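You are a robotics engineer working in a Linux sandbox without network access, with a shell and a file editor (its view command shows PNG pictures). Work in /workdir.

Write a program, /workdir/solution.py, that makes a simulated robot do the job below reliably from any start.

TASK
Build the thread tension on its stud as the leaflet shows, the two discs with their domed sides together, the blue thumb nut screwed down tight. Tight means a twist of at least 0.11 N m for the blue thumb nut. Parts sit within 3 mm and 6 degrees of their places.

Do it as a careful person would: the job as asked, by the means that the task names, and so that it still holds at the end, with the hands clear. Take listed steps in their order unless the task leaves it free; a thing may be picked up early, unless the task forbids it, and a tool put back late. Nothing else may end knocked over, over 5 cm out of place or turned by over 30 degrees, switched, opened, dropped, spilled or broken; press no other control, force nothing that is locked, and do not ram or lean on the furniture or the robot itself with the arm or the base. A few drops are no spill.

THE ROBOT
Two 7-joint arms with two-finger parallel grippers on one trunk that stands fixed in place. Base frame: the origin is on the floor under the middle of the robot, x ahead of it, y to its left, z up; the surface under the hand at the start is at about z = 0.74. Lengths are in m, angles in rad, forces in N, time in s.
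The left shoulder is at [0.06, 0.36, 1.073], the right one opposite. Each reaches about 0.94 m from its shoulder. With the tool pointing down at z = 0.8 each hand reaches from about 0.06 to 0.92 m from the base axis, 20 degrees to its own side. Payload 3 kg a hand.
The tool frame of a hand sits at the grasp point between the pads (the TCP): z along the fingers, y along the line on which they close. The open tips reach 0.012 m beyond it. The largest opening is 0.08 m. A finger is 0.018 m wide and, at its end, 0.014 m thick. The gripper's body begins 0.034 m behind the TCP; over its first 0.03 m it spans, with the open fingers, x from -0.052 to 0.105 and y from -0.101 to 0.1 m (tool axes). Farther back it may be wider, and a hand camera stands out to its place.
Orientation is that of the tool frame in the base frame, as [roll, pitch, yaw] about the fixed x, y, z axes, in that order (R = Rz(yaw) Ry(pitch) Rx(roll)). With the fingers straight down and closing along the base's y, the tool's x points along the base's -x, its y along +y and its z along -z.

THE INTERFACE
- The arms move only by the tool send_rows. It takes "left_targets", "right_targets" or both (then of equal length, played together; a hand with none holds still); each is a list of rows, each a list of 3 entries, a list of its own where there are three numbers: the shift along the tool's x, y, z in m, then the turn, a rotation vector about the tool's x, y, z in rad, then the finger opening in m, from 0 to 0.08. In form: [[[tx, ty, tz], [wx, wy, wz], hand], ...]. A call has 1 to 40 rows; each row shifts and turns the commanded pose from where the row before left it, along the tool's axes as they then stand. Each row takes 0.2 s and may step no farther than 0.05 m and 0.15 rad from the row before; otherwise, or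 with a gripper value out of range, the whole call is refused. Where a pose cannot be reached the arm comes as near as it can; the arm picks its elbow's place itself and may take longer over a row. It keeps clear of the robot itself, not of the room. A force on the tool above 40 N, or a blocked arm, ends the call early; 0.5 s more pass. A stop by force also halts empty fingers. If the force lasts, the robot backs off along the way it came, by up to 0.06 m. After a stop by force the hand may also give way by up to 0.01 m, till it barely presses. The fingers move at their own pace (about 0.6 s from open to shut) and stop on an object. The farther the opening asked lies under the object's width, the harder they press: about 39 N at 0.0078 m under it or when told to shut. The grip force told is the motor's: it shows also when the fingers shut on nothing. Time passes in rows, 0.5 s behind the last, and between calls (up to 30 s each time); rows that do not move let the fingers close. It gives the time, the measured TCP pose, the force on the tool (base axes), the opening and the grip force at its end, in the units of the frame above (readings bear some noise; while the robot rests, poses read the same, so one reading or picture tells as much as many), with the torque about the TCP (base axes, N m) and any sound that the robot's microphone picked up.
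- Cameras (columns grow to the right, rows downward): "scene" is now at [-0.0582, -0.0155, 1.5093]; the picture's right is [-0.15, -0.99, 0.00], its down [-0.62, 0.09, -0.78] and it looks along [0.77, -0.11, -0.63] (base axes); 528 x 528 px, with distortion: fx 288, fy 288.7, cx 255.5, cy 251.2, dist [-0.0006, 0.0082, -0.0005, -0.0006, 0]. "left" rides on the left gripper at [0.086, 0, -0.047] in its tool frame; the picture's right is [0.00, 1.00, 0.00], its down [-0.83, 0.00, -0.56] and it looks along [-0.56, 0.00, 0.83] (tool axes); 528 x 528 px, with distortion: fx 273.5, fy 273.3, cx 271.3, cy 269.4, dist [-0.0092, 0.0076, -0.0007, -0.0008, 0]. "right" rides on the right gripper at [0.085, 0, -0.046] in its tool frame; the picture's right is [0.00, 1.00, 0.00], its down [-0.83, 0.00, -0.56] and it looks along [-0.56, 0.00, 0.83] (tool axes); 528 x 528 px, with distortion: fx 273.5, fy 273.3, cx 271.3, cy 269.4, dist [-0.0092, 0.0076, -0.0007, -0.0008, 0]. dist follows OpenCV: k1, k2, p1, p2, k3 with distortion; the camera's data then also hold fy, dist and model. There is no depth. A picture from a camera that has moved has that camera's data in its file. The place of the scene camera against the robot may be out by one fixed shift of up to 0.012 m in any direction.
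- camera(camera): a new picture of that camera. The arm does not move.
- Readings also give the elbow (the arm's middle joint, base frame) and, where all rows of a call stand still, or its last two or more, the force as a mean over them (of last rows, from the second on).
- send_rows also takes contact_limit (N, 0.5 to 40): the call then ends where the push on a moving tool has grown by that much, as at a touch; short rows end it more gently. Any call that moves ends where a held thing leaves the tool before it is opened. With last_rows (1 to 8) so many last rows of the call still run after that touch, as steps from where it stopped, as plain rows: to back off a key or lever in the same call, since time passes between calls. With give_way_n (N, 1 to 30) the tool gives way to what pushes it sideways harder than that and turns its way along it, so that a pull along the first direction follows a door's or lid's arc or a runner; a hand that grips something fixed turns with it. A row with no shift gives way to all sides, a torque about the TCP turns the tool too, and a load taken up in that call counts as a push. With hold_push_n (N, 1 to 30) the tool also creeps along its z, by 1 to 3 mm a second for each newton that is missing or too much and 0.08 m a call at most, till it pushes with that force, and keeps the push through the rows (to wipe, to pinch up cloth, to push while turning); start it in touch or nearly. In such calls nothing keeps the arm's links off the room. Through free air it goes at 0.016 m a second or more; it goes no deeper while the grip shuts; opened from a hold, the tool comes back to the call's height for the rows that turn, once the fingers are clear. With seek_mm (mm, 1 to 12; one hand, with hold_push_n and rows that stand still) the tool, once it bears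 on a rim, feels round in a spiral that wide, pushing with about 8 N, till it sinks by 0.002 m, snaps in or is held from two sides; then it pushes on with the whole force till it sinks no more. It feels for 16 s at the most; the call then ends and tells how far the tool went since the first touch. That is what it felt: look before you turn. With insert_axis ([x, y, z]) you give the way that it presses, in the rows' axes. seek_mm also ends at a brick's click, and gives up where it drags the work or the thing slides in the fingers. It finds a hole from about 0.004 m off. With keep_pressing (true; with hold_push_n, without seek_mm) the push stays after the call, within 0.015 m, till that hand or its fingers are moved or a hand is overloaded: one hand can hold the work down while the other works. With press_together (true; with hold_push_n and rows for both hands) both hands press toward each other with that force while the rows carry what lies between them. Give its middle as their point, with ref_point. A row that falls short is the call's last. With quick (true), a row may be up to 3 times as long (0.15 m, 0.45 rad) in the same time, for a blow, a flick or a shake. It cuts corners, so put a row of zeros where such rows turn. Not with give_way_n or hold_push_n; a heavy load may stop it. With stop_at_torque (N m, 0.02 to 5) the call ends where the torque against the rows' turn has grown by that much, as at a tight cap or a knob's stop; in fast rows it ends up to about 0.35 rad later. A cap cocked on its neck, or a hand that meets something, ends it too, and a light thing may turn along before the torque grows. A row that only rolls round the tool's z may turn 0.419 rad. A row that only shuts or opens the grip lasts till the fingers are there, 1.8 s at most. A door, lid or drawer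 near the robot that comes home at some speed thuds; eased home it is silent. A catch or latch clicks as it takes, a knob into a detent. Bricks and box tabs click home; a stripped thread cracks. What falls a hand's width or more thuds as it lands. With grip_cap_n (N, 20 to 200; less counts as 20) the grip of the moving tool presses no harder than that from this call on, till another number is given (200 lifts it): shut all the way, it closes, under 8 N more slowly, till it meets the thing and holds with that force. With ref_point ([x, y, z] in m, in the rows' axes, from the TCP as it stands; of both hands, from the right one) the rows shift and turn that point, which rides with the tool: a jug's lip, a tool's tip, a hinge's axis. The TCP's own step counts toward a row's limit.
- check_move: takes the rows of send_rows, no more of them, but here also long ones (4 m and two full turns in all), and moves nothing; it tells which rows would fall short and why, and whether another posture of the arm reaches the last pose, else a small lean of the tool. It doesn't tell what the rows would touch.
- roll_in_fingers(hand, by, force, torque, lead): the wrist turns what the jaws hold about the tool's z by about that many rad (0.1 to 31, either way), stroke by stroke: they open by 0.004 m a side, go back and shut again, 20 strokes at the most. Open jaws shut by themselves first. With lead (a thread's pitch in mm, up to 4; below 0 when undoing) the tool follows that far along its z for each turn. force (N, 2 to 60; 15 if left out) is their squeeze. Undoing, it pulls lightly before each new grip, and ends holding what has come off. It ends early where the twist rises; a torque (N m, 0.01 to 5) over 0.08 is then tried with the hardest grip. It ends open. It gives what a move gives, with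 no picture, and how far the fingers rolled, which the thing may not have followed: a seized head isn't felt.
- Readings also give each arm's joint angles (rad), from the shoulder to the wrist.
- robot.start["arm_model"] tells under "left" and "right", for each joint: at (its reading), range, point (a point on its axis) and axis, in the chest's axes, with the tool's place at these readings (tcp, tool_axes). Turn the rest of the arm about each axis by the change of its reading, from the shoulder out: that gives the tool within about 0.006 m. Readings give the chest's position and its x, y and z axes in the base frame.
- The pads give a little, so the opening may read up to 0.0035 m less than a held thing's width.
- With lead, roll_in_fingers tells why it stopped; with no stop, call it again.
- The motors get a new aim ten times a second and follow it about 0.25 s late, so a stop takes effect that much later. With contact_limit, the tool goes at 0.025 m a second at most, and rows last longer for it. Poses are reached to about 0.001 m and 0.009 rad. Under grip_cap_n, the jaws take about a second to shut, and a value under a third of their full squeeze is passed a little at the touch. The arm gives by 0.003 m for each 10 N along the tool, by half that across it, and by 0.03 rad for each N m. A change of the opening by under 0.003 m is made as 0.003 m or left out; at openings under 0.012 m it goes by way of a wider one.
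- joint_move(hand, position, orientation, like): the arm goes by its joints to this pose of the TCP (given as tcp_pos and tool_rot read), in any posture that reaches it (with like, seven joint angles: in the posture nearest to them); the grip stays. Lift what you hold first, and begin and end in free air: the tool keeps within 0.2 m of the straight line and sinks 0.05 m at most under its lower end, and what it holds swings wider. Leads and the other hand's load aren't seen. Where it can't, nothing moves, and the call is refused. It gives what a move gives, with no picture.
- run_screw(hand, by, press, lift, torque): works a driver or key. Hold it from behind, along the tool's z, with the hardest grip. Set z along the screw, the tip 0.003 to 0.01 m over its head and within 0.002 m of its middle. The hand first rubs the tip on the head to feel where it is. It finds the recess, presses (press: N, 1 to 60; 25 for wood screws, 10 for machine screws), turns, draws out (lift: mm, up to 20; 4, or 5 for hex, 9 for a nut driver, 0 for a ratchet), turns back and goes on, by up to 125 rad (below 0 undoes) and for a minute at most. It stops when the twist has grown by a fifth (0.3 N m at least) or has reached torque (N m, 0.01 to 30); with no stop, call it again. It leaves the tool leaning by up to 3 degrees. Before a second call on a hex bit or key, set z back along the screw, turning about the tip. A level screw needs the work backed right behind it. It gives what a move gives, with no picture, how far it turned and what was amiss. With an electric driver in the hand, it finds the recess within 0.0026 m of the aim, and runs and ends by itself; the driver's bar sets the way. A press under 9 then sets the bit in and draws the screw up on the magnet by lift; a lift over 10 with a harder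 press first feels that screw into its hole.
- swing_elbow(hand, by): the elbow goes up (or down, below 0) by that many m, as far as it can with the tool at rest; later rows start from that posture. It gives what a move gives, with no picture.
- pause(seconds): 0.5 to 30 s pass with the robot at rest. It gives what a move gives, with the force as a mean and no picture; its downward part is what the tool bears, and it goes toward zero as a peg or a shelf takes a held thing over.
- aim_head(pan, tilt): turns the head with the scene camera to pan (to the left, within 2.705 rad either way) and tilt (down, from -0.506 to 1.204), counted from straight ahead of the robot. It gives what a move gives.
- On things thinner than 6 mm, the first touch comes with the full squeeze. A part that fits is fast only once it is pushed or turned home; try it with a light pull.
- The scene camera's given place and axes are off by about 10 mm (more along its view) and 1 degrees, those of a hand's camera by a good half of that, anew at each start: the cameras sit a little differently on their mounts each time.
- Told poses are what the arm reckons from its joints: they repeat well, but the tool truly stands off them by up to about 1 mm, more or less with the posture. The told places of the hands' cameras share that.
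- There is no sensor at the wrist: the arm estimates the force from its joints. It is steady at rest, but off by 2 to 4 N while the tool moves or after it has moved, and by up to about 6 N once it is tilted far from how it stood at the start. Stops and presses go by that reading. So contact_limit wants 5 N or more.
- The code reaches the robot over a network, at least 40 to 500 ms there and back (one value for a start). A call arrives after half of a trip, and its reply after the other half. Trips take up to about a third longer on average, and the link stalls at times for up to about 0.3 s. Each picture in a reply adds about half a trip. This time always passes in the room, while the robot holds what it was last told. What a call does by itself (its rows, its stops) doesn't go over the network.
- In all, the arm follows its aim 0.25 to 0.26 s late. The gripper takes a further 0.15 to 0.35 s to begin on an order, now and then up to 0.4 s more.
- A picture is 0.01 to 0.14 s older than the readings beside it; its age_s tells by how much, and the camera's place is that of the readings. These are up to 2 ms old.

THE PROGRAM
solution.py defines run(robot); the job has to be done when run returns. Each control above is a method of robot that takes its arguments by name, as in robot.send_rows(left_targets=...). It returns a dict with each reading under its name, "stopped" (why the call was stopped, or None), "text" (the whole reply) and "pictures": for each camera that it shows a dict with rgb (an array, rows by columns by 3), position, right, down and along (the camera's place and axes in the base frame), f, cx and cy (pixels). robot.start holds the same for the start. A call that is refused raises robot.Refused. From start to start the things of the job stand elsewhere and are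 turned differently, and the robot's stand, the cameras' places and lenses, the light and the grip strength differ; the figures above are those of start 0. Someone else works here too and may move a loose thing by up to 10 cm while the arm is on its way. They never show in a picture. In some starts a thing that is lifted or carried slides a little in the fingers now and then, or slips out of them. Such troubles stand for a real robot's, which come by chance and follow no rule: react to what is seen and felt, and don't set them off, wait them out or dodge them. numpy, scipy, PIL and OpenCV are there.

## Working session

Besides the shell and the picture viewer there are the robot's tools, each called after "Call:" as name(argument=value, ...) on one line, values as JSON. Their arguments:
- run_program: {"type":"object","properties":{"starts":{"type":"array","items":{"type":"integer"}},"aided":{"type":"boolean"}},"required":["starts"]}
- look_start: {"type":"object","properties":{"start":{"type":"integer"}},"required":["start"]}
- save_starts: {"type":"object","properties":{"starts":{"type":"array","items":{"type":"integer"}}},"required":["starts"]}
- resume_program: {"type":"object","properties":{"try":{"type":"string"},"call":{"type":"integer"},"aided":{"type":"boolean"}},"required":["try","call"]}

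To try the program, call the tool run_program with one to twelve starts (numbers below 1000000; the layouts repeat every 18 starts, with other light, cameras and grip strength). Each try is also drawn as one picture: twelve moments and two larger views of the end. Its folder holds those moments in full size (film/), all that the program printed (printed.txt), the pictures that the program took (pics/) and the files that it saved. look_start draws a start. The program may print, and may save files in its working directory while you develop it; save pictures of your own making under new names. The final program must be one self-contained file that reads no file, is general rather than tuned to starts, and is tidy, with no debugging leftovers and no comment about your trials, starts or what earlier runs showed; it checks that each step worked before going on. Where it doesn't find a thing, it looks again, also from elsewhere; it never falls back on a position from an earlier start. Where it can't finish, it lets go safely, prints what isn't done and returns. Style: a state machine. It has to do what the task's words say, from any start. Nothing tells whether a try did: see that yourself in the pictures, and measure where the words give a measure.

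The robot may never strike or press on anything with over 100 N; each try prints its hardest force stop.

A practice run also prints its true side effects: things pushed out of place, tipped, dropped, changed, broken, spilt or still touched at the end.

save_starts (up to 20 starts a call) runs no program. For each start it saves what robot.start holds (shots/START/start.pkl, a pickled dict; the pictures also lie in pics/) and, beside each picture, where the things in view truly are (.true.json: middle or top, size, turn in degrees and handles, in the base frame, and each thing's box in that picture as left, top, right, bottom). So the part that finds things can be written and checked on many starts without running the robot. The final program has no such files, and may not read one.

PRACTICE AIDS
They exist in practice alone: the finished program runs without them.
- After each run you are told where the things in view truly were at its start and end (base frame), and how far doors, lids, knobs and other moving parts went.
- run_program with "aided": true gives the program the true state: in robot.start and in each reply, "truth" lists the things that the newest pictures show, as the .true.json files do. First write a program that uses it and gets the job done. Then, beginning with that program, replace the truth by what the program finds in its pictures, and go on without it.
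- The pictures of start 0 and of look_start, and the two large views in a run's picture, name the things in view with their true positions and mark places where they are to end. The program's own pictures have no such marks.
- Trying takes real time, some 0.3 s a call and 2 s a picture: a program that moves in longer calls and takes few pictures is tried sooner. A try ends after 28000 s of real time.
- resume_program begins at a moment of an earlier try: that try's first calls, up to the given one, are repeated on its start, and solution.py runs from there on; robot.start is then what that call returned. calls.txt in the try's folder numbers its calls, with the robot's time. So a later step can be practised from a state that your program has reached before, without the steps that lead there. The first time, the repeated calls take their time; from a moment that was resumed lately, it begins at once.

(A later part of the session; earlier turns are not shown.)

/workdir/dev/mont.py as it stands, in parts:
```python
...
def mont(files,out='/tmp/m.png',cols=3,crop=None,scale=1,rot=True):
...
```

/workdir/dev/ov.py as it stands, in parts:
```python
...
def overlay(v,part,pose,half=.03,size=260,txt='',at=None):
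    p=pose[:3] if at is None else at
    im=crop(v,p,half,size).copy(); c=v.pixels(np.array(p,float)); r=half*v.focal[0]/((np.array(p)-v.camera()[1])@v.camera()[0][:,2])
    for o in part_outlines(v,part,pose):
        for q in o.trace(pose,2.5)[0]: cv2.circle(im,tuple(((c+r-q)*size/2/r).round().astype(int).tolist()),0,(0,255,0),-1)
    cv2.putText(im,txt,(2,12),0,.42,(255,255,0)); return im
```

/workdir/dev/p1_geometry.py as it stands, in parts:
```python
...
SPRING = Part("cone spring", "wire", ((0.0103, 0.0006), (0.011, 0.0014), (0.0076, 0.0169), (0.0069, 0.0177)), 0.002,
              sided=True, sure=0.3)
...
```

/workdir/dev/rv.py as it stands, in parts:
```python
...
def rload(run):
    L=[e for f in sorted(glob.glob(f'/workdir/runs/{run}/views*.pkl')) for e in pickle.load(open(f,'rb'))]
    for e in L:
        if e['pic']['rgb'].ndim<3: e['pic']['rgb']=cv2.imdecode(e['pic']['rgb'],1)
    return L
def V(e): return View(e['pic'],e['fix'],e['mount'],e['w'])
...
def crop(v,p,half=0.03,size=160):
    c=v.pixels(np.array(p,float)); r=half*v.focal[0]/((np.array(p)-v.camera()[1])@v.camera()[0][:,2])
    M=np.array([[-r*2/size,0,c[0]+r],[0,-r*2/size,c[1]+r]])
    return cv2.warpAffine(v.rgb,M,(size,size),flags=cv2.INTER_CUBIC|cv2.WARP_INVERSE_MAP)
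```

```bash
cd /workdir/dev; cat p3_arm.py p4_room.py; cat tail_dev.py
```

```text
# ---------------------------------------------------------------- the arms

class Blocked(Exception):
    """A hand has stopped far from where it was sent."""


class Arm:
    """One arm with its hand camera. place and axes follow the commanded pose of the tool."""

    def __init__(self, robot, side):
        self.robot, self.side, self.reply = robot, side, robot.start
        self.outward = 1 if side == "left" else -1
        self.shoulder = np.array([0.06, 0.36 * self.outward, 1.073])
        self.take_told_pose()
        self.opening, self.first_posture = 0.08, self.read("joint angles").tolist()
        picture = robot.start["pictures"][side]
        told = View(picture)
        self.mount = self.axes.T @ told.told_axes, self.axes.T @ (told.told_place - self.place)
        self.fix, self.fix_support = calibrate_on_pads(View(picture, mount=self.mount, opening=self.width))

    def read(self, name):
        return np.array(self.reply[f"{self.side}_{name}"], float)

    def told_pose(self):
        return self.read("tcp_pos"), turn("xyz", self.read("tool_rot"))

    def take_told_pose(self):
        self.place, self.axes = self.told_pose()

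    def off_from(self, place, axes):
        """How far the tool is from a pose, in m; a turn counts by its arc at the hand's camera."""
        return max(np.linalg.norm(place - self.place), 0.09 * Rotation.from_matrix(self.axes.T @ axes).magnitude())

    @property
    def width(self):
        return float(self.read("width"))

    @property
    def stance(self):
        """The place of the TCP with the hand's yaw and pitch."""
        return np.r_[self.place, np.arctan2(-self.axes[0, 1], self.axes[1, 1]), pitch_to_level(self.axes[2])]

    def on_own_side(self, stance):
        return np.multiply(stance, [1, self.outward, 1, 1, 1])

    def strain(self, stance):
        """How far a stance lies beyond the arm's reach; below 0 within it."""
        tool_z = hand_axes(*stance[3:])[:, 2]
        wrist = stance[:3] - 0.21 * tool_z - self.shoulder
        along = wrist @ tool_z
        return np.hypot(along, np.linalg.norm(wrist - along * tool_z) - 0.088) - 0.712

    def look(self):
        """A new picture. Its camera data give the tool's pose more steadily than the readings do."""
        view = View(self.robot.camera(camera=self.side)["pictures"][self.side], self.fix, self.mount, self.width)
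        self.place, self.axes = view.tcp, view.tool_axes
        return view

    def send(self, rows, **limits):
        """Plays the rows; true if they ran to their end and the tool is where it was sent."""
        for first in range(0, len(rows), 40):
            self.reply = self.robot.send_rows(**{f"{self.side}_targets": rows[first:first + 40]}, **limits)
            if self.reply["stopped"]:
                break
        if self.reply["stopped"] or self.off_from(*self.told_pose()) > 0.005:
            self.take_told_pose()
            return False
        return True

    def rows_to(self, place, axes=None, stride=0.04, swing=0.14):
        """Rows along a straight line to a pose; place and axes then stand at its end."""
        twist = np.zeros(3) if axes is None else Rotation.from_matrix(self.axes.T @ axes).as_rotvec()
        count = int(max(np.linalg.norm(place - self.place) / stride, np.linalg.norm(twist) / swing)) + 1
        start, rows = self.place, []
        for k in range(1, count + 1):
            shift = np.round(self.axes.T @ (start + (place - start) * k / count - self.place), 4)
            rows.append([shift.tolist(), (twist / count).tolist(), self.opening])
            self.place, self.axes = self.place + self.axes @ shift, self.axes @ rotvec(twist / count)
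        return rows

    def row_to_open(self, opening):
        self.opening = float(opening)
        return [[[0, 0, 0], [0, 0, 0], self.opening]]

    def move(self, place, axes=None, stride=0.03):
        return self.send(self.rows_to(place, axes, stride))

    def feel(self, place, axes=None, touch=8):
        """Moves slowly, and stops where the hand touches something."""
        return self.send(self.rows_to(place, axes, stride=0.004, swing=0.04), contact_limit=touch)

    def grip(self, opening, **limits):
        return self.send(self.row_to_open(opening), **limits)

    def unwind(self):
        """Takes the posture nearest to the first one, with the tool where it is."""
        self.reply = self.robot.joint_move(hand=self.side, position=self.read("tcp_pos").tolist(),
                                           orientation=self.read("tool_rot").tolist(), like=self.first_posture)
        self.take_told_pose()

    def roll(self, by, torque):
        """Screws what is between the fingers down by one stroke; true if the twist rose to the torque."""
        self.reply = self.robot.roll_in_fingers(hand=self.side, by=by, force=15, torque=torque, lead=1000 * PITCH)
        self.take_told_pose()
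        return "torque asked for" in (self.reply["stopped"] or "")


# ---------------------------------------------------------------- room for the hands

def face(x_from, x_to, y_from, y_to, z, gap=0.008):
    """Points that cover a rectangle across the tool's z."""
    x, y = (np.linspace(low, high, int((high - low) / gap) + 2) for low, high in ((x_from, x_to), (y_from, y_to)))
    return np.array([[a, b, z] for a in x for b in y])


TIPS = 0.0123                   # from the TCP to the finger tips
FINGER_POINTS = np.vstack([face(-0.009, 0.009, 0, thickness, z, 0.005)
                           for thickness, z in ((0.014, TIPS), (0.014, 0.003), (0.016, -0.007), (0.027, -0.02))])
HAND_POINTS = np.vstack([face(-0.022, 0.022, -0.101, 0.101, -0.034), face(-0.032, 0.032, -0.101, 0.101, -0.07, 0.02),
                         face(0, 0.106, -0.014, 0.014, -0.045), face(-0.053, 0, -0.018, 0.018, -0.043)]
                        + [face(-0.055, 0.055, -0.055, 0.055, z, 0.03) for z in (-0.1, -0.2)])
CARRY_Z = TABLE_Z + 0.06        # of the TCP: the fingers pass over the boards and what is on them
LOOK_Z = TIP_Z + 0.032
NEAREST_X = 0.38                # nearer to the trunk, the elbow cannot bend enough
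LEAFLET_SLANT = 0.45            # how far it leans away from the robot for its height


def signed_distance(mask):
    if not mask.any():
        return np.ones(MAP_SHAPE)
    return MAP_CELL * (ndimage.distance_transform_edt(~mask) - ndimage.distance_transform_edt(mask))


def hand_points(stance, opening):
    """Points of the gripper's body and of its fingers in the base frame."""
    axes = hand_axes(*stance[3:])
    return [points @ axes.T + stance[:3] for points in (HAND_POINTS, both_fingers(FINGER_POINTS, opening))]


class Room:
    """What stands on the table: the base with its stack, tall things (the leaflet), the boards and small things."""

    def __init__(self, base):
        self.base, self.stack_top = base, PLATE_Z
        self.tall, self.bare, self.flat, self.pegs = (np.zeros(MAP_SHAPE, bool) for _ in range(4))
        self.to_tall = self.to_boards = self.to_things = None

    def learn_ground(self, views, without=None):
        """Notes where these pictures show bare table or board. The body given as without counts as absent."""
        seen, bare, flat = (np.zeros(MAP_SHAPE, bool) for _ in range(3))
        for view in views:
            seen |= (view.from_above("seen", TABLE_Z) == 1) & ~base_on_map(view, self.base, TABLE_Z)
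            bare |= mean_over(view.from_above("table", TABLE_Z), annulus(0, 0.003)) > 0.5
            flat |= mean_over(view.from_above("wood", BOARD_Z), annulus(0, 0.003)) > 0.5
            if without is not None:
                bare |= widened(shadow_on_map(view, without, TABLE_Z), 0.003)
                flat |= widened(shadow_on_map(view, without, BOARD_Z), 0.003)
                seen &= widened(hull_of(map_cell(without)), 0.06)
        self.bare, self.flat = np.where(seen, bare, self.bare), np.where(seen, bare | flat, self.flat)
        off_base = ~widened(hull_of(map_cell(posed(BASE, self.base))), 0.004)
        self.to_boards = signed_distance(off_base & ~self.bare)
        self.to_things = signed_distance(off_base & ~widened(self.flat, 0.002) | self.pegs)

    def learn_peg(self, place):
        """An empty peg has the colour of its board, so it is known only by the part that was on it."""
        self.pegs |= hull_of(map_cell(rings([(0.008, 0)]) + place[:3]))

    def learn_tall_things(self, views):
        """Notes the large things that have bare table before them, which the floor has not."""
        self.tall &= ~self.bare
        behind_table = np.logical_or.accumulate(narrowed(self.bare, 0.012)[::-1])[::-1]
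        for view in views:
            patches, count = ndimage.label(large_things(view, self.base, TABLE_Z) & behind_table)
            for cells in (np.nonzero(patches == k + 1) for k in range(count)):
                if len(cells[0]) * MAP_CELL ** 2 > 0.01:
                    self.tall |= hull_of(cells)
        self.to_tall = signed_distance(self.tall) - 0.004

    def around_base(self, points):
        """For each block of the base and each point: how far beside the block it is, how far above, how far below."""
        blocks = np.array([     # middle, half sizes, corner radius, bottom, top
            (0, 0, 0.03, 0.048, 0.012, PLATE_Z - 0.008, PLATE_Z),           # plate
            (0, 0, 0.023, 0.036, 0, 0, PLATE_Z),                            # body
            (0, 0, 0.012, 0.059, 0, 0, TABLE_Z + 0.005),                    # lugs
            (0.021, -0.03, 0.005, 0.005, 0.005, PLATE_Z, PLATE_Z + 0.011),  # thread guide, at one end or the other
            (-0.021, 0.03, 0.005, 0.005, 0.005, PLATE_Z, PLATE_Z + 0.011),
            (0, 0, 0.017, 0.017, 0.017, 0, min(self.stack_top, PLATE_Z + 0.017)),   # washers and discs on the stud
            (0, 0, 0.01, 0.01, 0.01, 0, self.stack_top),                    # spring
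            (0, 0, 0.005, 0.005, 0.005, 0, TIP_Z)])[:, None]                # stud
        local = ((points - self.base[:3]) @ turn("z", self.base[3]))[:, :2]
        beyond = np.abs(local - blocks[..., :2]) - blocks[..., 2:4] + blocks[..., 4:5]
        beside = np.linalg.norm(np.maximum(beyond, 0), axis=2) + np.minimum(beyond.max(2), 0) - blocks[..., 4]
        return np.stack([beside, points[:, 2] - blocks[..., 6], blocks[..., 5] - points[:, 2]])

    def around_all(self, points):
        """The same for the table, the boards and the small things as well."""
        cells, z, far = map_cell(points), points[:, 2], np.ones(len(points))
        ground = np.array([[-far, self.to_boards[cells], self.to_things[cells]],
                           [z - TABLE_Z, z - BOARD_Z, z - PEG_Z - SPRING.height], [-far] * 3])
        return np.concatenate([self.around_base(points), ground], axis=1)

    def gap_to_base(self, points):
        return self.around_base(points).max(0).min(0)

    def could_hold_loose(self, part, pose):
        """From 1 for a pose in the open to 0 for one on the stud, inside the base, or among the leaflet's pictures."""
        inside = np.mean(self.gap_to_base(part.placed(rings(part.profile), pose)) < -0.002)
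        return (apart(pose, self.base) > 0.008 and inside < 0.25) * ramp(self.to_tall[map_cell(pose)], -0.02, 0.015)

    def gap_to_tall(self, stance):
        body = hand_points(stance, 0)[0]
        body[:, 0] -= LEAFLET_SLANT * (body[:, 2] - TABLE_Z)
        return self.to_tall[map_cell(body)].min()

    def crowding(self, stance, opening):
        """A cost that is nil where the hand is well clear of everything, grows as it nears, and leaps at a touch."""
        def cost(points, margins, scale):
            gaps = self.around_all(points)
            intrusion = (np.reshape(margins, (3, 1, 1)) - gaps).min(0).max(1).clip(0)
            return (intrusion ** 2 / scale + 0.12 * ramp(gaps.max(0).min(1), -0.0007, -0.0025)).sum()
        body, fingers = hand_points(stance, opening)
        return (max(0, 0.01 - self.gap_to_tall(stance)) ** 2 / 0.004 + cost(body, [0.01] * 3, 0.004)
                + cost(fingers, [0.004, 0, 0.004], 0.002))

    def safe_height(self, stance, opening):
        """The least height, from that of the stance up, at which the hand and its load pass over everything low."""
        beside, above, _ = self.around_all(np.vstack(hand_points(stance, opening) + hand_points(stance, 0)[1:]))
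        return max(CARRY_Z, stance[2] + max(0, 0.007 - above[beside < 0.016].min()))

    def route(self, start, end, opening, stride):
        """Stances that lead from start to end: round tall things, and over low ones."""
        def line(one, other):
            count = max(np.linalg.norm(other[:3] - one[:3]) / stride, np.linalg.norm(other[3:] - one[3:]) / 0.13)
            return np.linspace(one, other, int(count) + 2)
        way = line(start, end)
        gaps = [self.gap_to_tall(stance) for stance in way]
        if min(gaps) < min(gaps[0], gaps[-1], 0.007) - 0.002:
            corners = [np.r_[max(NEAREST_X, min(start[0], end[0]) - 0.1), stance[1:]] for stance in (start, end)]
            way = np.vstack([line(start, corners[0]), line(*corners), line(corners[1], end)])
        heights = [self.safe_height(stance, opening) for stance in way]
        way[:, 2] = np.maximum(heights, ndimage.maximum_filter1d(np.minimum(heights, LOOK_Z), 3))
        return np.vstack([way, end])

    def way_into_open(self, place):
        """The step from a place on the table that leads clearest of the base and the boards."""
        def clearance(way):
            points = np.linspace(place + way / 6, place + way, 6)
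            return np.minimum(self.to_boards[map_cell(points)], self.gap_to_base(points)).clip(0.001, 0.03).prod()
        return max(rings([(0.045, 0)]), key=clearance)

    def free_spot(self, arms):
        """A bare place on the table that these arms reach, near the base."""
        places = map_points(TABLE_Z)[::5, ::5].reshape(-1, 3)
        from_base = np.linalg.norm(places[:, :2] - self.base[:2], axis=1)
        merit = np.minimum(self.to_boards[map_cell(places)], 0.07) - 0.02 * from_base
        merit += np.minimum(self.to_tall[map_cell(places)] - 0.14, 0) + np.minimum(from_base - 0.14, 0)
        for arm in arms:
            merit += 2 * np.minimum(0.75 - np.linalg.norm(places[:, :2] - arm.shoulder[:2], axis=1), 0)
        return places[merit.argmax()]


# ---------------------------------------------------------------- choosing stances

YAWS = np.radians(np.arange(-127.5, 128, 7.5))
PITCHES = np.radians([-45, -35, -24, -12, 0, 12, 24])    # beyond these the gripper or its camera meets the table
HOLD = 0.006                    # from the TCP to the girth of a part in the fingers


def discomfort(room, arm, stance, opening):
    """The cost of a stance for its nearness to things and to the arm's limits."""
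    twist = stance[3] - np.arctan2(*(stance[:2] - arm.shoulder[:2])[::-1])
    strain = arm.strain(stance)
    return (room.crowding(stance, opening) + max(0, strain + 0.006) ** 2 / 0.004 + 0.2 * ramp(strain, 0.002, 0.008)
            + 0.002 * abs(stance[3]) + 0.2 * max(0, abs(twist) - 2.1) ** 2)


def stance_to_look(room, arm, place, earlier):
    """A stance from which the hand's camera has a free sight of a place, other than that of the earlier views."""
    def stance_for(yaw, pitch):
        tool_z = hand_axes(yaw, pitch)[:, 2]
        return np.r_[place + tool_z * (LOOK_Z - place[2]) / tool_z[2], yaw, pitch]

    def cost(stance):
        camera = stance[:3] + hand_axes(*stance[3:]) @ arm.mount[1]
        sight = np.minimum(room.gap_to_base(np.linspace(place, camera, 30)[:12]), 0.02).mean()
        novelty = min([0.5] + [angle_between(camera - place, view.camera()[1] - place) for view in earlier])
        return discomfort(room, arm, stance, arm.opening) + 0.04 * stance[4] - sight - 0.03 * novelty
    return min((stance_for(yaw, pitch) for yaw in YAWS for pitch in PITCHES[PITCHES >= 0]), key=cost)


def stance_to_grasp(room, arm, part, pose, shunned):
    """A stance in which the fingers stand on either side of a part's girth, square to its axis.

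    Where there is no room for that, a spring that lies on its side is taken by its ends.
    """
    axis = pose[3:] if pose[5] > -0.6 else -pose[3:]
    underside = part.placed(rings(part.profile), pose)[:, 2].min()
    floor = max([TABLE_Z] + [level for level in (BOARD_Z, PLATE_Z) if level < underside + 0.004])

    def option(yaw, pitch, shift=0.0, aside=0.0):
        axes = hand_axes(yaw, pitch)
        girth = (part.on_axis(pose, part.girth) - pose[:3]) @ axes
        place = pose[:3] + axes @ [girth[0] - shift, aside, girth[2] - HOLD]
        kept_back = max(0, floor - place[2] - (FINGER_POINTS @ axes[2]).min()) / np.cos(pitch)
        stance = np.r_[place - axes[:, 2] * kept_back - UP * min(kept_back, 0.0006), yaw, pitch]
        levelling, askew = pitch_to_level(axis @ axes), 0.15 * (axis @ axes[:, 1]) ** 2
        awkwardness = askew + 0.015 * abs(levelling) + 0.08 * abs(levelling - np.clip(levelling, *PITCHES[[0, -1]]))
        if part is SPRING:
            awkwardness = min(awkwardness, 0.24 - askew + 0.015 * abs(pitch))
        poor_hold = (shift / 0.017) ** 4 + 1.5 * abs(aside) + 25 * max(0, HOLD + kept_back + 0.0018 - TIPS)
        failures = sum(1 + (abs(pitch - other[4]) < 0.1) for other in shunned if abs(np.sin(yaw - other[3])) < 0.3)
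        return stance, discomfort(room, arm, stance, arm.opening) + awkwardness + poor_hold + 0.03 * failures
    options = sorted(starmap(option, product(YAWS, PITCHES)), key=lambda entry: entry[1])
    if options[0][1] > 0.004:       # in a tight spot, the part need not lie in the middle of the fingers
        options = [option(*stance[3:], shift, aside) for stance, _ in options[:80]
                   for shift in (-0.0065, -0.0035, 0, 0.0035, 0.0065) for aside in (-0.003, 0, 0.003)]
    return min(options, key=lambda entry: entry[1])[0]


def stance_to_place(room, arm, point, place, pitch):
    """A stance of this pitch that brings a point of the tool to a place."""
    return min((np.r_[place - hand_axes(yaw, pitch) @ point, yaw, pitch] for yaw in YAWS),
               key=lambda stance: discomfort(room, arm, stance, arm.width))


def stance_to_rake(room, arm, place):
    """A stance that sets the lowest edge of the shut fingers on a place."""
    return min((stance_to_place(room, arm, [0.008 * np.sign(pitch), 0, TIPS], place, pitch) for pitch in PITCHES),
               key=lambda stance: discomfort(room, arm, stance, 0) + 0.01 * abs(stance[4]))


def stroke_at(room, place):
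    """The yaws between which an upright hand can turn to and fro at this place."""
    yaws = np.arange(-1.6, 1.61, 0.05)
    gaps = np.array([room.gap_to_tall(np.r_[place, yaw, 0]) for yaw in yaws])
    best = np.argmax(np.minimum(gaps, 0.02) - 0.002 * np.abs(yaws))
    spans, _ = ndimage.label((gaps > min(0, gaps[best] - 0.012)) & (np.abs(yaws - yaws[best]) < 0.99))
    free = yaws[spans == spans[best]]
    return max(free[-1], yaws[best] + 0.25), min(free[0], yaws[best] - 0.25)


# ================= development tail
import pickle as _pk, time as _tm
np.set_printoptions(precision=4, suppress=True, linewidth=200)
_L = {'views': [], 'truth': {}, 't': 0, 'n': 0}
def _mm(v): return '[' + ' '.join(f'{x*1e3:.1f}' for x in v[:3]) + ''.join(f' {x:.2f}' for x in v[3:]) + ']'
class _Robot:
    def __init__(s, r): s._r = r; s.start = r.start; s.Refused = r.Refused; s.n = 0
    def __getattr__(s, k):
        f = getattr(s._r, k)
        def g(**kw):
            r = f(**kw); s.n += 1; _L['n'] = s.n; _L['t'] = r.get('time', _L['t'])
            if r.get('stopped') or r.get('sound'):
                h = 'left' if 'left_targets' in kw or kw.get('hand') == 'left' else 'right'
                print(f"    #{s.n} t{_L['t']} STOP {(r['stopped'] or '').split(';')[0][:150]} | {r.get('sound','')} z={r.get(h+'_tcp_pos')} w={r.get(h+'_width')}")
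            for t in r.get('truth', []) or []:
                if k == 'camera': _L.setdefault('now', []).append(t)
            return r
        return g
_look = Arm.look
def look(s):
    _L['now'] = []; v = _look(s); j = _L['job']
    _L['views'].append(dict(state=_L['state'], built=j.built, h=s.side, n=_L['n'], fix=s.fix, mount=s.mount, w=v.opening, truth=_L['now'], held=j.held, base=j.room and j.room.base, target=j.target,
        pic=dict(rgb=cv2.imencode('.png', v.rgb)[1], position=v.told_place, right=v.told_axes[:, 0], down=v.told_axes[:, 1], along=v.told_axes[:, 2], f=v.focal[0], fy=v.focal[1], cx=v.centre[0], cy=v.centre[1], dist=v.dist)))
    tr = [(t['centre'], t['tilt']) for t in _L['now'] if j.built < 7 and t['name'][:4] == j.part.name[:4]]
    print(f"  view{len(_L['views'])-1} #{_L['n']} {s.side} {_mm(s.stance)} w{v.opening} truth{tr}")
    return v
Arm.look = look
_send = Arm.send
def send(s, rows, **k):
    want = s.place.copy(); ok = _send(s, rows, **k)
    if not ok and not s.reply['stopped']: print('    SHORT', s.side, _mm(want), _mm(s.stance), s.read('joint angles'))
    return ok
Arm.send = send
def _wrap(name, fmt):
    f = globals()[name]
    def g(*a, **k):
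        t = _tm.process_time(); r = f(*a, **k); print('     ', name, fmt(r), f'({_tm.process_time()-t:.1f}s)'); return r
    globals()[name] = g
for _n in ('locate', 'find_in_hand', 'measure'): _wrap(_n, lambda r: f'{_mm(r[0])} {r[1]:.2f}')
for _n in ('sightings', 'sightings_by_shape'): _wrap(_n, lambda r: ' '.join(f'{_mm(p)}{s:.2f}' for p, s in r))
for _n in ('stance_to_grasp', 'stance_to_place'): _wrap(_n, _mm)
_wrap('find_stud', lambda r: f'{_mm(r[0])} {_mm(r[1])} {r[2]:.2f}')
_wrap('hole_rise', lambda r: f'{r*1e3:.1f}')
_wrap('stroke_at', lambda r: f'{r[0]:.2f} {r[1]:.2f}')
_wrap('calibrate_on_pads', lambda r: f'{r[0]} {r[1]:.2f}')
#HOOK
for _s in State:
    if _s is not State.DONE:
        def _mk(_s, f):
            def g(s):
                _L['job'] = s; _L['state'] = _s.name; _L.setdefault('seq', []).append(_s.name)
                print(f"{_s.name} t{_L['t']} #{_L.get('n')} built{s.built}", '' if s.target is None else _mm(s.target), '' if s.held is None else _mm(s.held)); return f(s)
            return g
        setattr(Job, _s.name.lower(), _mk(_s, getattr(Job, _s.name.lower())))
_run = run
def run(robot):
    import io, contextlib, traceback
    buf = io.StringIO()
    try:
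        with contextlib.redirect_stdout(buf): _run(_Robot(robot))
    finally:
        open('log.txt', 'w').write(buf.getvalue())
        for k in range(0, len(_L['views']), 80): _pk.dump(_L['views'][k:k+80], open(f'views{k//80}.pkl', 'wb'))
        print('\n'.join(l for l in buf.getvalue().splitlines() if l[:3] in ('The', 'Not', 'Can') and 'is in place' not in l), 'built', _L['job'].built,
              ' '.join(f"{n[:4]}{_L['seq'].count(n)}" for n in ('SURVEY', 'MEASURE', 'GRASP', 'LAY_DOWN', 'TURN_OVER', 'THREAD', 'SCREW')))
```

```bash
cd /workdir; ls runs | tail -12; cat dev/show.py dev/seq.py dev/rv.py dev/cases.py dev/ov.py; python3 dev/seq.py 032
```

```text
031_start88
031_start89
031_start90
031_start91
032_start92
032_start93
032_start94
032_start95
032_start96
032_start97
032_start98
032_start99
import sys,re
# show.py run from_call to_call
L=open(f'/workdir/runs/{sys.argv[1]}/log.txt').read().splitlines(); a,b=int(sys.argv[2]),int(sys.argv[3]); on=False; out=''
for l in L:
    m=re.match(r'[A-Z_]+ t\S+ #(\d+)',l)
    if m: on=a<=int(m[1])<=b
    if not on: continue
    l=re.sub(r' \([0-9.]+s\)','',l).strip()
    l=l.replace('the force on the tool changed by as much as was asked','touch').replace('stance_to_','').replace('find_in_hand','hand').replace('sightings','sight').replace('find_stud','stud').replace('truth','T').replace('0.00','0').replace('-0 ','0 ').replace(', ',',')
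    l=re.sub(r'(?<![0-9])0\.','.',l)
    if l.startswith('sight'): l=re.sub(r'\.\d(?=[ \]])','',l)
    if l.startswith('stud'): l='stud '+l.split('] ',1)[1]
    if l.startswith('CHOOSE'): continue
    out+=('\n'+' '.join(l.split()[:3:2]) if m else ' | '+l)
print(out)
import re,glob,sys
for f in sorted(glob.glob(f'/workdir/runs/{sys.argv[1]}*/log.txt')):
    out=[];b=None
    for l in open(f):
        m=re.match(r'([A-Z_]+) t\S+ #(\d+) built(\d)',l)
        if 'STAGED' in l: out.append('*')
        if m:
            if m[3]!=b: b=m[3]; out.append(f' [{b}#{m[2]}]')
            out.append({'SURVEY':'S','INSPECT':'i','CHOOSE':'','MEASURE':'m','GRASP':'g','CHECK_HOLD':'h','TURN_OVER':'O','LAY_DOWN':'L','CARRY':'c','ALIGN':'','THREAD':'t','SCREW':'W','WITHDRAW':'.'}.get(m[1],m[1][:3])+(m[2] if m[1] in('SURVEY','TURN_OVER','LAY_DOWN') else ''))
    print(f.split('/')[-2][9:],re.sub(r' \[\d#\d+\](S0i)?mghcti(Wi)?(?= )','',''.join(out)))
from prog import *
import pickle,glob,os
from mont import mont
np.set_printoptions(precision=3,suppress=True,linewidth=170)
def rload(run):
    L=[e for f in sorted(glob.glob(f'/workdir/runs/{run}/views*.pkl')) for e in pickle.load(open(f,'rb'))]
    for e in L:
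        if e['pic']['rgb'].ndim<3: e['pic']['rgb']=cv2.imdecode(e['pic']['rgb'],1)
    return L
def V(e): return View(e['pic'],e['fix'],e['mount'],e['w'])
def runs(pat): return sorted({os.path.basename(os.path.dirname(f)) for f in glob.glob(f'/workdir/runs/{pat}/views*.pkl')})
def crop(v,p,half=0.03,size=160):
    c=v.pixels(np.array(p,float)); r=half*v.focal[0]/((np.array(p)-v.camera()[1])@v.camera()[0][:,2])
    M=np.array([[-r*2/size,0,c[0]+r],[0,-r*2/size,c[1]+r]])
    return cv2.warpAffine(v.rgb,M,(size,size),flags=cv2.INTER_CUBIC|cv2.WARP_INVERSE_MAP)
from ov import *
from multiprocessing import Pool
import sys,time
def truth_of(e,near=None):
    part=LEAFLET_ORDER[e['built']]; T=[t for t in e['truth'] if t['name'][:4]==part.name[:4]]
    near=V(e).tcp if near is None else near
    if not T: return None,None
    t=min(T,key=lambda t:np.linalg.norm(np.array(t['centre'])-near)); tl=180-t['tilt'] if part is DOME_DOWN else t['tilt']
    return np.array(t['centre']),(tl if part.sided else min(tl,180-tl))
def measure_cases(r):
    "(name, part, views, place, centre or None, tilt)"
    L=rload(r); i=0
    if r<'018':
        for b in range(7):
            E=[e for e in L if e['state']=='DROPVIEW' and e['built']==b]
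            if len(E)>=2:
                p=E[0]['target']; vs=sorted([V(e) for e in E],key=lambda v:-apart(v.camera()[1],E[0]['base']))[:2]
                c,t=next(x for x in (truth_of(e,p) for e in E) if x[0] is not None)
                yield f'{r[:3]}_{r[9:]}.{b}',LEAFLET_ORDER[b],vs,p+[.003,-.002,0],c,t,E[0]
        return
    seen=[]
    while i+1<len(L):
        a,b=L[i],L[i+1]
        if a['state']==b['state']=='MEASURE':
            part=LEAFLET_ORDER[a['built']]; vs=[V(a),V(b)]; z=PEG_Z+part.height/2
            place=vs[1].tcp+vs[1].tool_axes[:,2]*(z-vs[1].tcp[2])/vs[1].tool_axes[2,2]
            if apart(place,a['target'])<.002: place=a['target'][:3]
            c,t=truth_of(b,place)
            if c is not None and apart(vs[0].along_sight(c,place[2]),place)>.016: c=None
            key=(part.name,None if c is None else tuple(c.round(2)))
            if c is None or seen.count(key)<4: yield f'{r[:3]}_{r[9:]}.v{i}',part,vs,place,c,t,a
            seen.append(key); i+=1
        i+=1
def over(f,pats):
    R=[r for p in pats for r in runs(p)]
    with Pool(2) as P: return [x for xs in P.map(f,R,1) for x in xs]
from rv import *
def overlay(v,part,pose,half=.03,size=260,txt='',at=None):
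    p=pose[:3] if at is None else at
    im=crop(v,p,half,size).copy(); c=v.pixels(np.array(p,float)); r=half*v.focal[0]/((np.array(p)-v.camera()[1])@v.camera()[0][:,2])
    for o in part_outlines(v,part,pose):
        for q in o.trace(pose,2.5)[0]: cv2.circle(im,tuple(((c+r-q)*size/2/r).round().astype(int).tolist()),0,(0,255,0),-1)
    cv2.putText(im,txt,(2,12),0,.42,(255,255,0)); return im
92  [0#0]S0imghc*S25imgmghctti [1#74]mmghc*S94immgmghcti [2#136]mghc*S152imghcti [3#179]mghc*S194imghctti [4#239]mghc*S254imghL275mghc*S292imghL311mghctttttttiS390immS407immmmmmmmmmS460imS473immmmmmmmmmS525imS539imm.
93  [0#0]S0imghc*S24imghcti [1#51]mmghc*S70immghcti [2#107]mghc*S122imghO142L157mghcti [3#184]mghc*S199imghcti [4#232]mghc*S246imghc*S269imghcti [5#298]mghc*S312imghcti [6#343]mghc*S357imghO377L392mghctiWi [7#465].
94  [0#0]S0imghc*S24i [1#33]mmghc*S52immghcti [2#89]mghc*S104imghcti [3#136]mghc*S151imghcti [4#183]mghc*S198imghc*S222imghcti [5#253]mghc*S267i [6#276]mghc*S291imghctiWi [7#366].
95  [0#0]S0imghc*S24imghcti [1#58]mmghc*S76immgmghO108L123S124immS141immS158imS171imghO190L205mghcti [2#228]mS232immmS253immS270immmS291immS308immS325imS338imS351immS368.
96  [0#0]S0imghc*S25imgmmghcti [1#66]mghc*S82immghctti [2#129]mghc*S145imghO164L174S175imghO195L205S206imghO226L236S237imghO257L272mghcti [3#297]mghc*S312imghcti [4#340]mghc*S354i [5#363]mghc*S379imghcti [6#411]mghc*S427imghL446mghO460L475mghctiWi [7#542].
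97  [0#0]S0imghc*S25imghL45mghcti [1#67]mghc*S81immghcti [2#114]mghc*S130i [3#139]mghc*S153imghmghcti [4#190]mghc*S204imgmghc*S236imgmgmghL273mghL286mghcS301immghL325mghL339mghL352mghL365mS372immmghL401mghctttiS434immmmmmmS473immmmmm.
98  [0#0]S0imghc*S24i [1#33]mghc*S48immghcti [2#88]mghL100mghc*S118immmmmmmmmmS167immmmmmmmmmS216immmmmmmmm.
99  [0#0]S0imghL20mghc*S38imghctti [1#76]mmghc*S96immghcti [2#130]mghL142mghc*S161i [3#170]mghc*S185imghcti [4#216]mghc*S230immghc*S257immmmmS288immmmmmmRECimmS337immS355immmmmmmmmmREC.
```

```bash
cd /workdir; python3 dev/show.py 032_start96 150 275; echo; python3 dev/show.py 032_start95 90 125; ls runs/032_start96; sed -n 160,180p runs/032_start96/calls.txt | cut -c1-260
```

```text
INSPECT #152 | view50 #154 right [692.4 22.0 859.0 .01 0] w.0801 T[([.692,.022,.784],0),([.707,-.089,.742],0)] | stud [692.9 22.1 826.6] .94 | locate [686.1 21.6 789.3 0 0 1.00] .33 | sight [694 -75 764].87 | sight_by_shape [688 22 785].44 [689 21 785].44 [693 22 772].44
MEASURE #154 | view51 #156 right [692.7 -74.8 858.1 0 0] w.0451 T[([.692,.022,.784],0),([.707,-.089,.742],0)] | sight [693 -87 764].84 | view52 #158 right [693.2 -86.7 858.0 .92 -0] w.0451 T[([.692,.022,.784],0),([.707,-.089,.742],0)] | sight [698 -98 764].86 | hole_rise 1.0 | hole_rise 1.1 | measure [706.6 -89.2 742.2 0 0 -1.00] .80
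GRASP #158 | grasp [708.4 -86.2 751.7 1.05 0] | view53 #161 right [708.9 -86.4 752.3 1.04 -0] w.0449 T[([.692,.022,.784],0),([.707,-.089,.742],0)] | locate [707.2 -89.2 742.7 0 0 -1.00] .77
CHECK_HOLD #163 | view54 #164 right [708.3 -86.4 800.4 1.04 -0] w.032 T[([.692,.022,.784],0),([.706,-.089,.79],0)] | hand [3.3 -.1 9.7 0 0 1.00] .92 | hole_rise 1.9
TURN_OVER #164 | #165 t310.6 STOP stopped in row 9 (right hand): the held thing left the tool |  z=[.6065,-.1342,.8734] w=.0
LAY_DOWN #174 | place [577.5 -57.5 752.8 0 -0] | The tension disc,dome down has left the fingers; looking for it.
SURVEY #175 | view55 #178 right [549.9 -210.3 1080.5 0 -0] w.0796 T[([.692,.022,.784],0),([.622,-.127,.742],0)] | view56 #181 left [549.2 209.5 1080.0 0 0] w.0799 T[([.692,.022,.784],0),([.622,-.127,.742],0)] | sight [613 -130 764].84 | sight [613 -108 764].51 [715 -35 764].20
INSPECT #182 | view57 #184 right [693.2 22.7 858.0 0 0] w.0796 T[([.692,.022,.784],0),([.622,-.127,.742],0)] | stud [692.6 22.2 826.4] .91 | locate [689.0 22.9 789.3 0 0 1.00] .44 | sight | sight_by_shape [688 22 786].43 [692 21 772].43 [689 21 785].42
MEASURE #184 | view58 #186 right [613.0 -130.5 858.2 0 -0] w.0445 T[([.692,.022,.784],0),([.622,-.127,.742],0)] | sight [609 -126 764].71 | view59 #188 right [609.4 -126.6 858.6 -1.05 -0] w.0445 T[([.692,.022,.784],0),([.622,-.127,.742],0)] | sight [614 -115 764].67 | hole_rise 1.0 | hole_rise 1.6 | measure [622.8 -127.4 742.2 0 0 -1.00] .80
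GRASP #188 | grasp [622.8 -127.4 751.7 -.65 0] | #190 t364.7 STOP stopped in row 13 (right hand): touch |  z=[.6223,-.1267,.7524] w=.0445 | view60 #191 right [622.6 -127.1 752.4 -.66 -0] w.0445 T[([.692,.022,.784],0),([.622,-.127,.742],0)] | locate [621.8 -126.7 742.8 0 0 -1.00] .73
CHECK_HOLD #194 | view61 #195 right [622.3 -127.0 800.4 -.66 -0] w.032 T[([.692,.022,.784],0),([.622,-.127,.79],0)] | hand [-.0 -.0 9.5 -.01 0 1.00] .92 | hole_rise 2.3
TURN_OVER #195 | #196 t372.2 STOP stopped in row 6 (right hand): the held thing left the tool |  z=[.5627,-.154,.8668] w=.0
LAY_DOWN #205 | place [555.0 47.5 752.9 0 -.01] | The tension disc,dome down has left the fingers; looking for it.
SURVEY #206 | view62 #209 right [550.0 -209.9 1079.9 0 0] w.0801 T[([.692,.022,.784],0),([.578,-.142,.742],0)] | view63 #212 left [549.3 209.3 1078.3 0 0] w.0799 T[([.692,.022,.784],0),([.578,-.142,.742],0)] | sight [572 -145 764].95 | sight [573 -121 764].41 [717 -35 764].21
INSPECT #213 | view64 #215 right [692.3 21.4 856.9 0 -0] w.0801 T[([.692,.022,.784],0),([.578,-.142,.742],0)] | stud [692.5 22.5 826.3] .95 | locate [688.8 23.1 789.1 0 0 1.00] .39 | sight | sight_by_shape [688 22 786].43
MEASURE #215 | view65 #217 right [572.5 -145.5 857.5 0 -0] w.0451 T[([.692,.022,.784],0),([.578,-.142,.742],0)] | sight [565 -141 764].90 | view66 #219 right [565.2 -141.3 858.1 -1.04 .01] w.0451 T[([.692,.022,.784],0),([.578,-.142,.742],0)] | sight [571 -130 764].84 | hole_rise .1 | hole_rise 1.5 | measure [578.5 -142.2 742.2 0 0 -1.00] .85
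GRASP #219 | grasp [578.5 -142.2 751.7 0 0] | #221 t424.5 STOP stopped in row 13 (right hand): touch |  z=[.5791,-.1413,.7525] w=.0451 | view67 #222 right [579.6 -141.7 752.2 -.01 -0] w.0451 T[([.692,.022,.784],0),([.578,-.142,.742],0)] | locate [577.9 -141.8 742.7 0 0 -1.00] .72
CHECK_HOLD #225 | view68 #226 right [577.4 -142.5 801.1 -.01 -0] w.0326 T[([.692,.022,.784],0),([.578,-.142,.791],0)] | hand [-.3 -.1 9.4 -.01 0 1.00] .96 | hole_rise 2.1
TURN_OVER #226 | #227 t433.2 STOP stopped in row 14 (right hand): the held thing left the tool |  z=[.4596,-.2004,.9781] w=.0
LAY_DOWN #236 | place [577.5 -57.5 752.9 0 -.01] | The tension disc,dome down has left the fingers; looking for it.
SURVEY #237 | view69 #240 right [549.6 -210.7 1079.6 0 0] w.0801 T[([.692,.022,.784],0),([.469,-.197,.742],0)] | view70 #243 left [550.4 210.6 1081.3 0 -0] w.0799 T[([.692,.022,.784],0),([.469,-.197,.742],0)] | sight [471 -196 764].85 | sight [717 -33 764].23 [697 -35 764].21
INSPECT #244 | view71 #246 right [691.6 21.7 856.4 0 -0] w.0801 T[([.692,.022,.784],0),([.469,-.197,.742],0)] | stud [692.4 22.2 826.4] .92 | locate [690.1 22.0 789.3 0 0 1.00] .44 | sight | sight_by_shape [688 22 786].44 [689 21 785].43 [692 22 773].41
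MEASURE #246 | view72 #248 right [471.7 -196.7 858.7 0 -0] w.0451 T[([.692,.022,.784],0),([.469,-.197,.742],0)] | sight [459 -197 764].90 | view73 #250 right [459.0 -197.8 858.0 -1.05 0] w.0451 T[([.692,.022,.784],0),([.469,-.197,.742],0)] | sight [462 -187 764].78 | hole_rise -.3 | hole_rise 2.1 | measure [469.4 -197.9 742.2 0 0 -1.00] .85
GRASP #250 | grasp [469.4 -197.9 751.7 0 0] | view74 #253 right [470.1 -197.2 752.4 0 -0] w.0451 T[([.692,.022,.784],0),([.469,-.197,.742],0)] | locate [468.7 -197.5 742.6 0 0 -1.00] .80
CHECK_HOLD #256 | view75 #257 right [468.4 -197.6 800.1 0 -0] w.0328 T[([.692,.022,.784],0),([.469,-.198,.79],0)] | hand [-.6 -.1 9.3 0 0 1.00] .95 | hole_rise 1.9
TURN_OVER #257
LAY_DOWN #272 | place [555.0 -5.0 752.8 0 0]
MEASURE #275 | view76 #277 left [554.6 -4.9 857.4 0 -.01] w.0445 T[([.692,.022,.784],0),([.555,-05,.742],180)] | sight [545 -6 764].91 | view77 #279 left [546.5 -7.0 857.8 1.04 -.01] w.0445 T[([.692,.022,.784],0),([.555,-05,.742],180)] | sight [548 -14 764].93 | hole_rise -1.1 | hole_rise -1.9 | measure [554.9 -5.7 742.2 0 0 1.00] .78


GRASP #93 | grasp [636.0 -55.4 763.7 -1.18 0] | #95 t153.4 STOP stopped in row 10 (right hand): touch |  z=[.6363,-.0555,.7716] w=.045
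MEASURE #97 | view33 #99 right [636.5 -56.2 857.8 0 0] w.045 T[([.635,-.057,.754],180),([.525,-.398,.764],180)] | sight [631 -57 764].60 | view34 #101 right [631.0 -56.6 858.1 -1.05 0] w.045 T[([.635,-.057,.754],180),([.525,-.398,.764],180)] | sight [523 -406 764].80 [635 -54 764].62 | hole_rise -2.0 | hole_rise -2.0 | measure [637.7 -60.8 754.2 0 0 -1.00] .78
GRASP #101 | grasp [637.7 -60.8 763.7 1.31 0] | view35 #104 right [637.3 -60.7 763.8 1.31 -0] w.045 T[([.635,-.057,.754],180),([.525,-.398,.764],180)] | locate [636.0 -58.8 754.2 0 0 -1.00] .88
CHECK_HOLD #107 | view36 #108 right [636.5 -58.8 799.9 1.31 -0] w.0328 T[([.636,-.058,.79],180),([.525,-.398,.764],180)] | hand [.1 -.1 9.7 0 0 1.00] .93 | hole_rise -.3
TURN_OVER #108 | #122 t211.9 STOP stopped in row 4 (left hand): the held thing left the tool |  z=[.4582,.1994,.979] w=.0231
LAY_DOWN #123 | place [510.0 -222.5 752.8 0 0] | The tension disc,dome up has left the fingers; looking for it.
SURVEY #124 | view37 #127 left [549.6 210.4 1080.4 0 0] w.0801 T[] | view38 #130 right [549.5 -210.4 1079.7 0 0] w.0801 T[] | sight [691 -168 764].22 | sight [525 -397 764].98
calls.txt
film
film.png
log.txt
pics
printed.txt
solution.py
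views0.pkl
views1.pkl
160 303.4 s send_rows
161 303.6 s camera
162 305.6 s send_rows
163 307.8 s send_rows
164 308.1 s camera
165 310.6 s send_rows
166 314.8 s send_rows
167 316.2 s send_rows
168 317.8 s send_rows
169 319.0 s send_rows
170 320.0 s send_rows
171 321.5 s send_rows
172 324.1 s send_rows
173 326.5 s send_rows
174 330.6 s send_rows
175 332.0 s send_rows
176 334.8 s send_rows
177 336.3 s send_rows
178 336.6 s camera
179 339.9 s send_rows
180 341.5 s send_rows
```

```bash
cd /workdir; python3 dev/show.py 032_start92 239 330 | cut -c1-700
```

```text
MEASURE #239 | view81 #242 left [621.5 280.3 857.5 0 -0] w.0328 T[([.625,.276,.771],0)] | sight [618 278 770].90 | view82 #244 left [619.3 278.6 858.3 -1.05 -0] w.0328 T[([.625,.276,.771],0)] | sight [627 275 770].93 | measure [626.0 277.6 770.9 0 0 1.00] .89
GRASP #244 | grasp [626.0 277.6 770.0 0 0] | view83 #247 left [625.4 277.9 769.8 0 -.01] w.0328 T[([.625,.276,.771],0)] | locate [624.9 277.0 770.8 0 0 1.00] .82
CHECK_HOLD #249 | view84 #250 left [624.6 277.5 801.0 0 -.01] w.0216 T[([.624,.276,.802],2)] | hand [-.3 -.5 -.6 .01 0 -1.00] .66
CARRY #250 | place [669.2 -25.6 809.2 0 -.01] | STAGED [641.4 163.8 840.8 0 -.01]
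ALIGN #253 | The cone spring has left the fingers; looking for it.
SURVEY #254 | view85 #257 left [550.0 210.0 1078.8 0 -0] w.08 T[([.656,.161,.761],104)] | view86 #260 right [549.4 -209.7 1078.8 0 -0] w.08 T[([.656,.161,.761],104)] | sight [631 -164 770].25 | sight [629 -180 770].27
INSPECT #261 | view87 #263 left [670.5 -25.1 857.7 0 -0] w.08 T[([.656,.161,.761],104)] | stud [669.4 -24.3 826.1] .98 | locate [664.6 -22.8 803.9 0 0 1.00] .04 | sight | sight_by_shape
MEASURE #263 | view88 #266 right [629.5 -181.5 858.7 0 0] w.0334 T[] | sight | view89 #268 right [629.8 -180.9 857.2 .91 -0] w.0334 T[([.656,.161,.761],104)] | sight [628 258 770].28 | measure [628.0 -178.7 765.6 -.37 -.25 .90] .40
GRASP #268 | grasp [627.8 -178.9 766.3 .52 .42] | view90 #271 right [627.2 -178.1 766.7 .53 .41] w.0334 T[] | locate [598.8 -196.0 765.6 -.37 -.25 .90] .01
CHECK_HOLD #274 | view91 #275 right [615.0 -186.7 800.0 .53 .41] w.0187 T[([.656,.161,.761],104)] | hand [-3.1 -.1 5.8 -.16 0 -.99] .09
LAY_DOWN #275 | place [532.5 -57.5 754.1 0 .16]
MEASURE #278 | view92 #280 right [532.6 -57.1 858.4 0 0] w.0326 T[([.656,.161,.761],104)] | sight | view93 #282 right [532.1 -57.6 857.9 1.05 0] w.0326 T[([.656,.161,.761],104)] | sight | measure [532.7 -58.4 744.5 -.35 -.14 .92] .37
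GRASP #282 | grasp [535.1 -57.4 751.7 .39 0] | view94 #285 right [534.7 -57.3 752.4 .40 -0] w.0326 T[] | locate [539.9 -55.5 744.7 -.35 -.14 .92] .07
CHECK_HOLD #287 | view95 #288 right [535.1 -57.7 799.5 .40 -0] w.0186 T[([.656,.161,.761],104)] | hand [4.4 .2 .6 .24 0 -.97] .25
CARRY #288 | place [673.5 -24.5 809.5 0 -.24] | STAGED [673.6 -24.5 866.4 0 -.24]
ALIGN #291 | The cone spring has left the fingers; looking for it.
SURVEY #292 | view96 #295 right [549.0 -209.1 1080.7 0 0] w.0797 T[([.656,.161,.761],104)] | view97 #298 left [549.0 210.1 1079.7 0 .01] w.08 T[([.656,.161,.761],104)] | sight | sight
INSPECT #299 | view98 #301 right [668.7 -24.1 857.0 0 0] w.0797 T[([.656,.161,.761],104)] | stud [669.5 -25.3 825.8] .98 | locate [660.3 -22.9 803.8 0 0 1.00] 0 | sight | sight_by_shape [635 15 749].70
MEASURE #301 | view99 #303 right [635.4 15.3 859.3 0 -0] w.0331 T[([.656,.161,.761],104)] | sight [834  770].36 | view100 #305 right [635.9 15.4 857.7 -1.17 -0] w.0331 T[([.656,.161,.761],104)] | sight [789 -243 770].27 | measure [635.8 14.4 748.9 0 0 1.00] .47
GRASP #305 | grasp [635.5 11.1 754.3 -.52 .42] | view101 #308 right [635.5 11.3 754.8 -.53 .42] w.0333 T[([.656,.161,.761],104)] | locate [628.7 21.1 748.7 0 0 1.00] .03
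CHECK_HOLD #310 | view102 #311 right [618.1 20.6 799.3 -.53 .42] w.0189 T[([.656,.161,.761],104)] | hand [3.7 -.1 5.1 -.40 0 -.92] .13
LAY_DOWN #311 | place [547.5 -95.0 755.4 0 .41]
MEASURE #314 | view103 #316 right [547.7 -94.5 858.8 0 0] w.0328 T[([.656,.161,.761],104)] | sight | view104 #318 right [547.5 -95.3 857.7 1.04 -.01] w.0328 T[([.656,.161,.761],104)] | sight | measure [544.7 -95.2 744.9 -.34 -.17 .92] .40
GRASP #318 | grasp [547.1 -94.2 751.7 .39 0] | view105 #321 right [546.7 -93.8 752.0 .39 0] w.033 T[([.656,.161,.761],104)] | locate [551.3 -92.7 745.1 -.34 -.17 .92] .09
CHECK_HOLD #323 | view106 #324 right [547.6 -94.4 799.7 .39 0] w.0186 T[([.656,.161,.761],104)] | hand [-1.7 -.0 5.2 .06 0 -1.00] .27
CARRY #324 | place [668.2 -25.4 815.2 0 -.06]
ALIGN #325 | view107 #326 right [667.7 -25.4 852.4 0 -.06] w.0186 T[([.656,.161,.761],104)] | hand [-1.7 -.1 5.2 .06 0 -1.00] .29 | stud [669.3 -26.1 826.1] .94
ALIGN #327 | view108 #328 right [667.6 -26.6 845.6 0 -.06] w.0186 T[([.656,.161,.761],104)] | hand [-1.7 -.1 5.2 .06 0 -1.00] .36 | stud [669.1 -26.1 826.0] .94
ALIGN #329 | view109 #330 right [667.7 -25.5 844.5 0 -.06] w.0186 T[([.656,.161,.761],104)] | hand [-1.6 -.1 5.2 .06 0 -1.00] .25 | stud [669.2 -26.0 825.9] .93
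```

```bash
cd /workdir; cat dev/t_m.py dev/t_sg.py
```

```text
from cases import *
import collections
ONLY=sys.argv[1] if len(sys.argv)>1 else '0123456'
def one(r):
    out=[]
    for n,part,vs,place,c,t,e in measure_cases(r):
        if str(e['built']) not in ONLY or (n.startswith('019_59.v') and int(n[8:])>117): continue
        t0=time.time(); pose,s=measure(vs,part,place); lean=np.degrees(angle_between(pose[3:],UP))
        if not part.sided: lean=min(lean,180-lean)
        out.append(dict(n=n,b=e['built'],s=s,err=None if c is None else np.linalg.norm(pose[:3]-c)*1e3,lean=lean,t=t,dt=time.time()-t0,ims=[overlay(v,part,pose,.025,130,f'{n[4:]} {s:.2f}') for v in vs]))
    return out
if __name__=='__main__':
    R=over(one,sys.argv[2:] or ['017_*','018_*','019_*']); ims=[]; bad=[]
    for r in R:
        if (r['err'] is None and r['s']>.3) or (r['err'] is not None and (r['err']>3 or abs(r['lean']-r['t'])>(15 if r['t']%180 else 1) or r['s']<.4)):
            bad.append(f"{r['n']} b{r['b']} s{r['s']:.2f} "+('FALSE' if r['err'] is None else f"e{r['err']:.1f} {r['lean']:.0f}/{r['t']}")); ims+=r['ims']
    print(' | '.join(bad))
    for b in range(7):
        T=[r for r in R if r['b']==b and r['err'] is not None]; F=[r['s'] for r in R if r['b']==b and r['err'] is None]
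        if T: print(b,len(T),'s',np.percentile([r['s'] for r in T],[0,10,50]),'err',np.percentile([r['err'] for r in T],[50,90,100]).round(1),'false',len(F),round(max(F+[0]),2),'t',round(max(r['dt'] for r in T),1))
    if ims: mont(ims[:72],cols=12,rot=False)
from cases import *
def one(r):
    L=rload(r); base=next(e['base'] for e in L[3:] if e['base'] is not None); out=[]
    room=Room(base); room.learn_ground([V(e) for e in L[:2]]); room.learn_tall_things([V(e) for e in L[:2]])
    for i,e in enumerate(L):
        if not(i<2 or e['built']==4 and e['state'] in('SURVEY','DROPSURVEY','INSPECT')): continue
        c,t=truth_of(dict(e,built=4)); v=V(e)
        if c is None or apart(c,base)<.005: continue
        px=v.pixels(c); vis=(px>8).all() and (px<520).all() and not v.hand_mask[int(px[1]),int(px[0])]
        S=sightings(v,SPRING,base)+([(p,s/2) for p,s in sightings_by_shape(v,SPRING,base)] if e['state']=='INSPECT' else [])
        S=[(p,s) for p,s in S if room.to_tall[map_cell(p)]>-.01]
        hit=[s for p,s in S if apart(v.along_sight(c,p[2]),p)<.014]; miss=[s for p,s in S if apart(v.along_sight(c,p[2]),p)>=.014]
        out.append(f"{i}{e['state'][0]}:"+(f"{max(hit+[0]):.2f}" if vis else '-')+f"/{max(miss+[0]):.2f}")
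    return [r[:3]+r[9:]+' '+' '.join(out).replace('0.00','0').replace('0.','.')]
if __name__=='__main__': print('\n'.join(over(one,sys.argv[1:] or ['017_*','018_*','019_*'])))
```

```bash
cd /workdir/dev; export OMP_NUM_THREADS=1; cat > /tmp/a.py <<'E'
import sys; sys.path.insert(0,'/workdir/dev')
from ov import *
L=rload('032_start92'); ims=[]
for i in (85,86,87,96,97): ims.append(crop(V(L[i]),[.656,.161,.761],.06,260))
for i in (88,89): ims.append(overlay(V(L[i]),SPRING,np.r_[.628,-.1787,.7656,-.37,-.25,.9],.03,260))
for i in (99,100): ims.append(overlay(V(L[i]),SPRING,np.r_[.6358,.0144,.7489,0,0,1],.03,260))
ims.append(crop(V(L[102]),V(L[102]).tcp,.03,260))
mont(ims,cols=5,rot=False)
E
python3 /tmp/a.py; cat mont.py | head -20
```

```text
import sys
from PIL import Image, ImageDraw
def mont(files,out='/tmp/m.png',cols=3,crop=None,scale=1,rot=True):
    ims=[]
    for f in files:
        im=Image.open(f).convert('RGB') if isinstance(f,str) else Image.fromarray(f)
        if crop: im=im.crop(crop)
        if rot: im=im.rotate(180)
        im=im.resize((int(im.width*scale),int(im.height*scale)),Image.BICUBIC)
        if isinstance(f,str): ImageDraw.Draw(im).text((3,3),f.split('/')[-1],fill=(255,255,0))
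        ims.append(im)
    w,h=ims[0].size; rows=(len(ims)+cols-1)//cols
    M=Image.new('RGB',(w*cols,h*rows))
    for i,im in enumerate(ims): M.paste(im,((i%cols)*w,(i//cols)*h))
    M.save(out)
```

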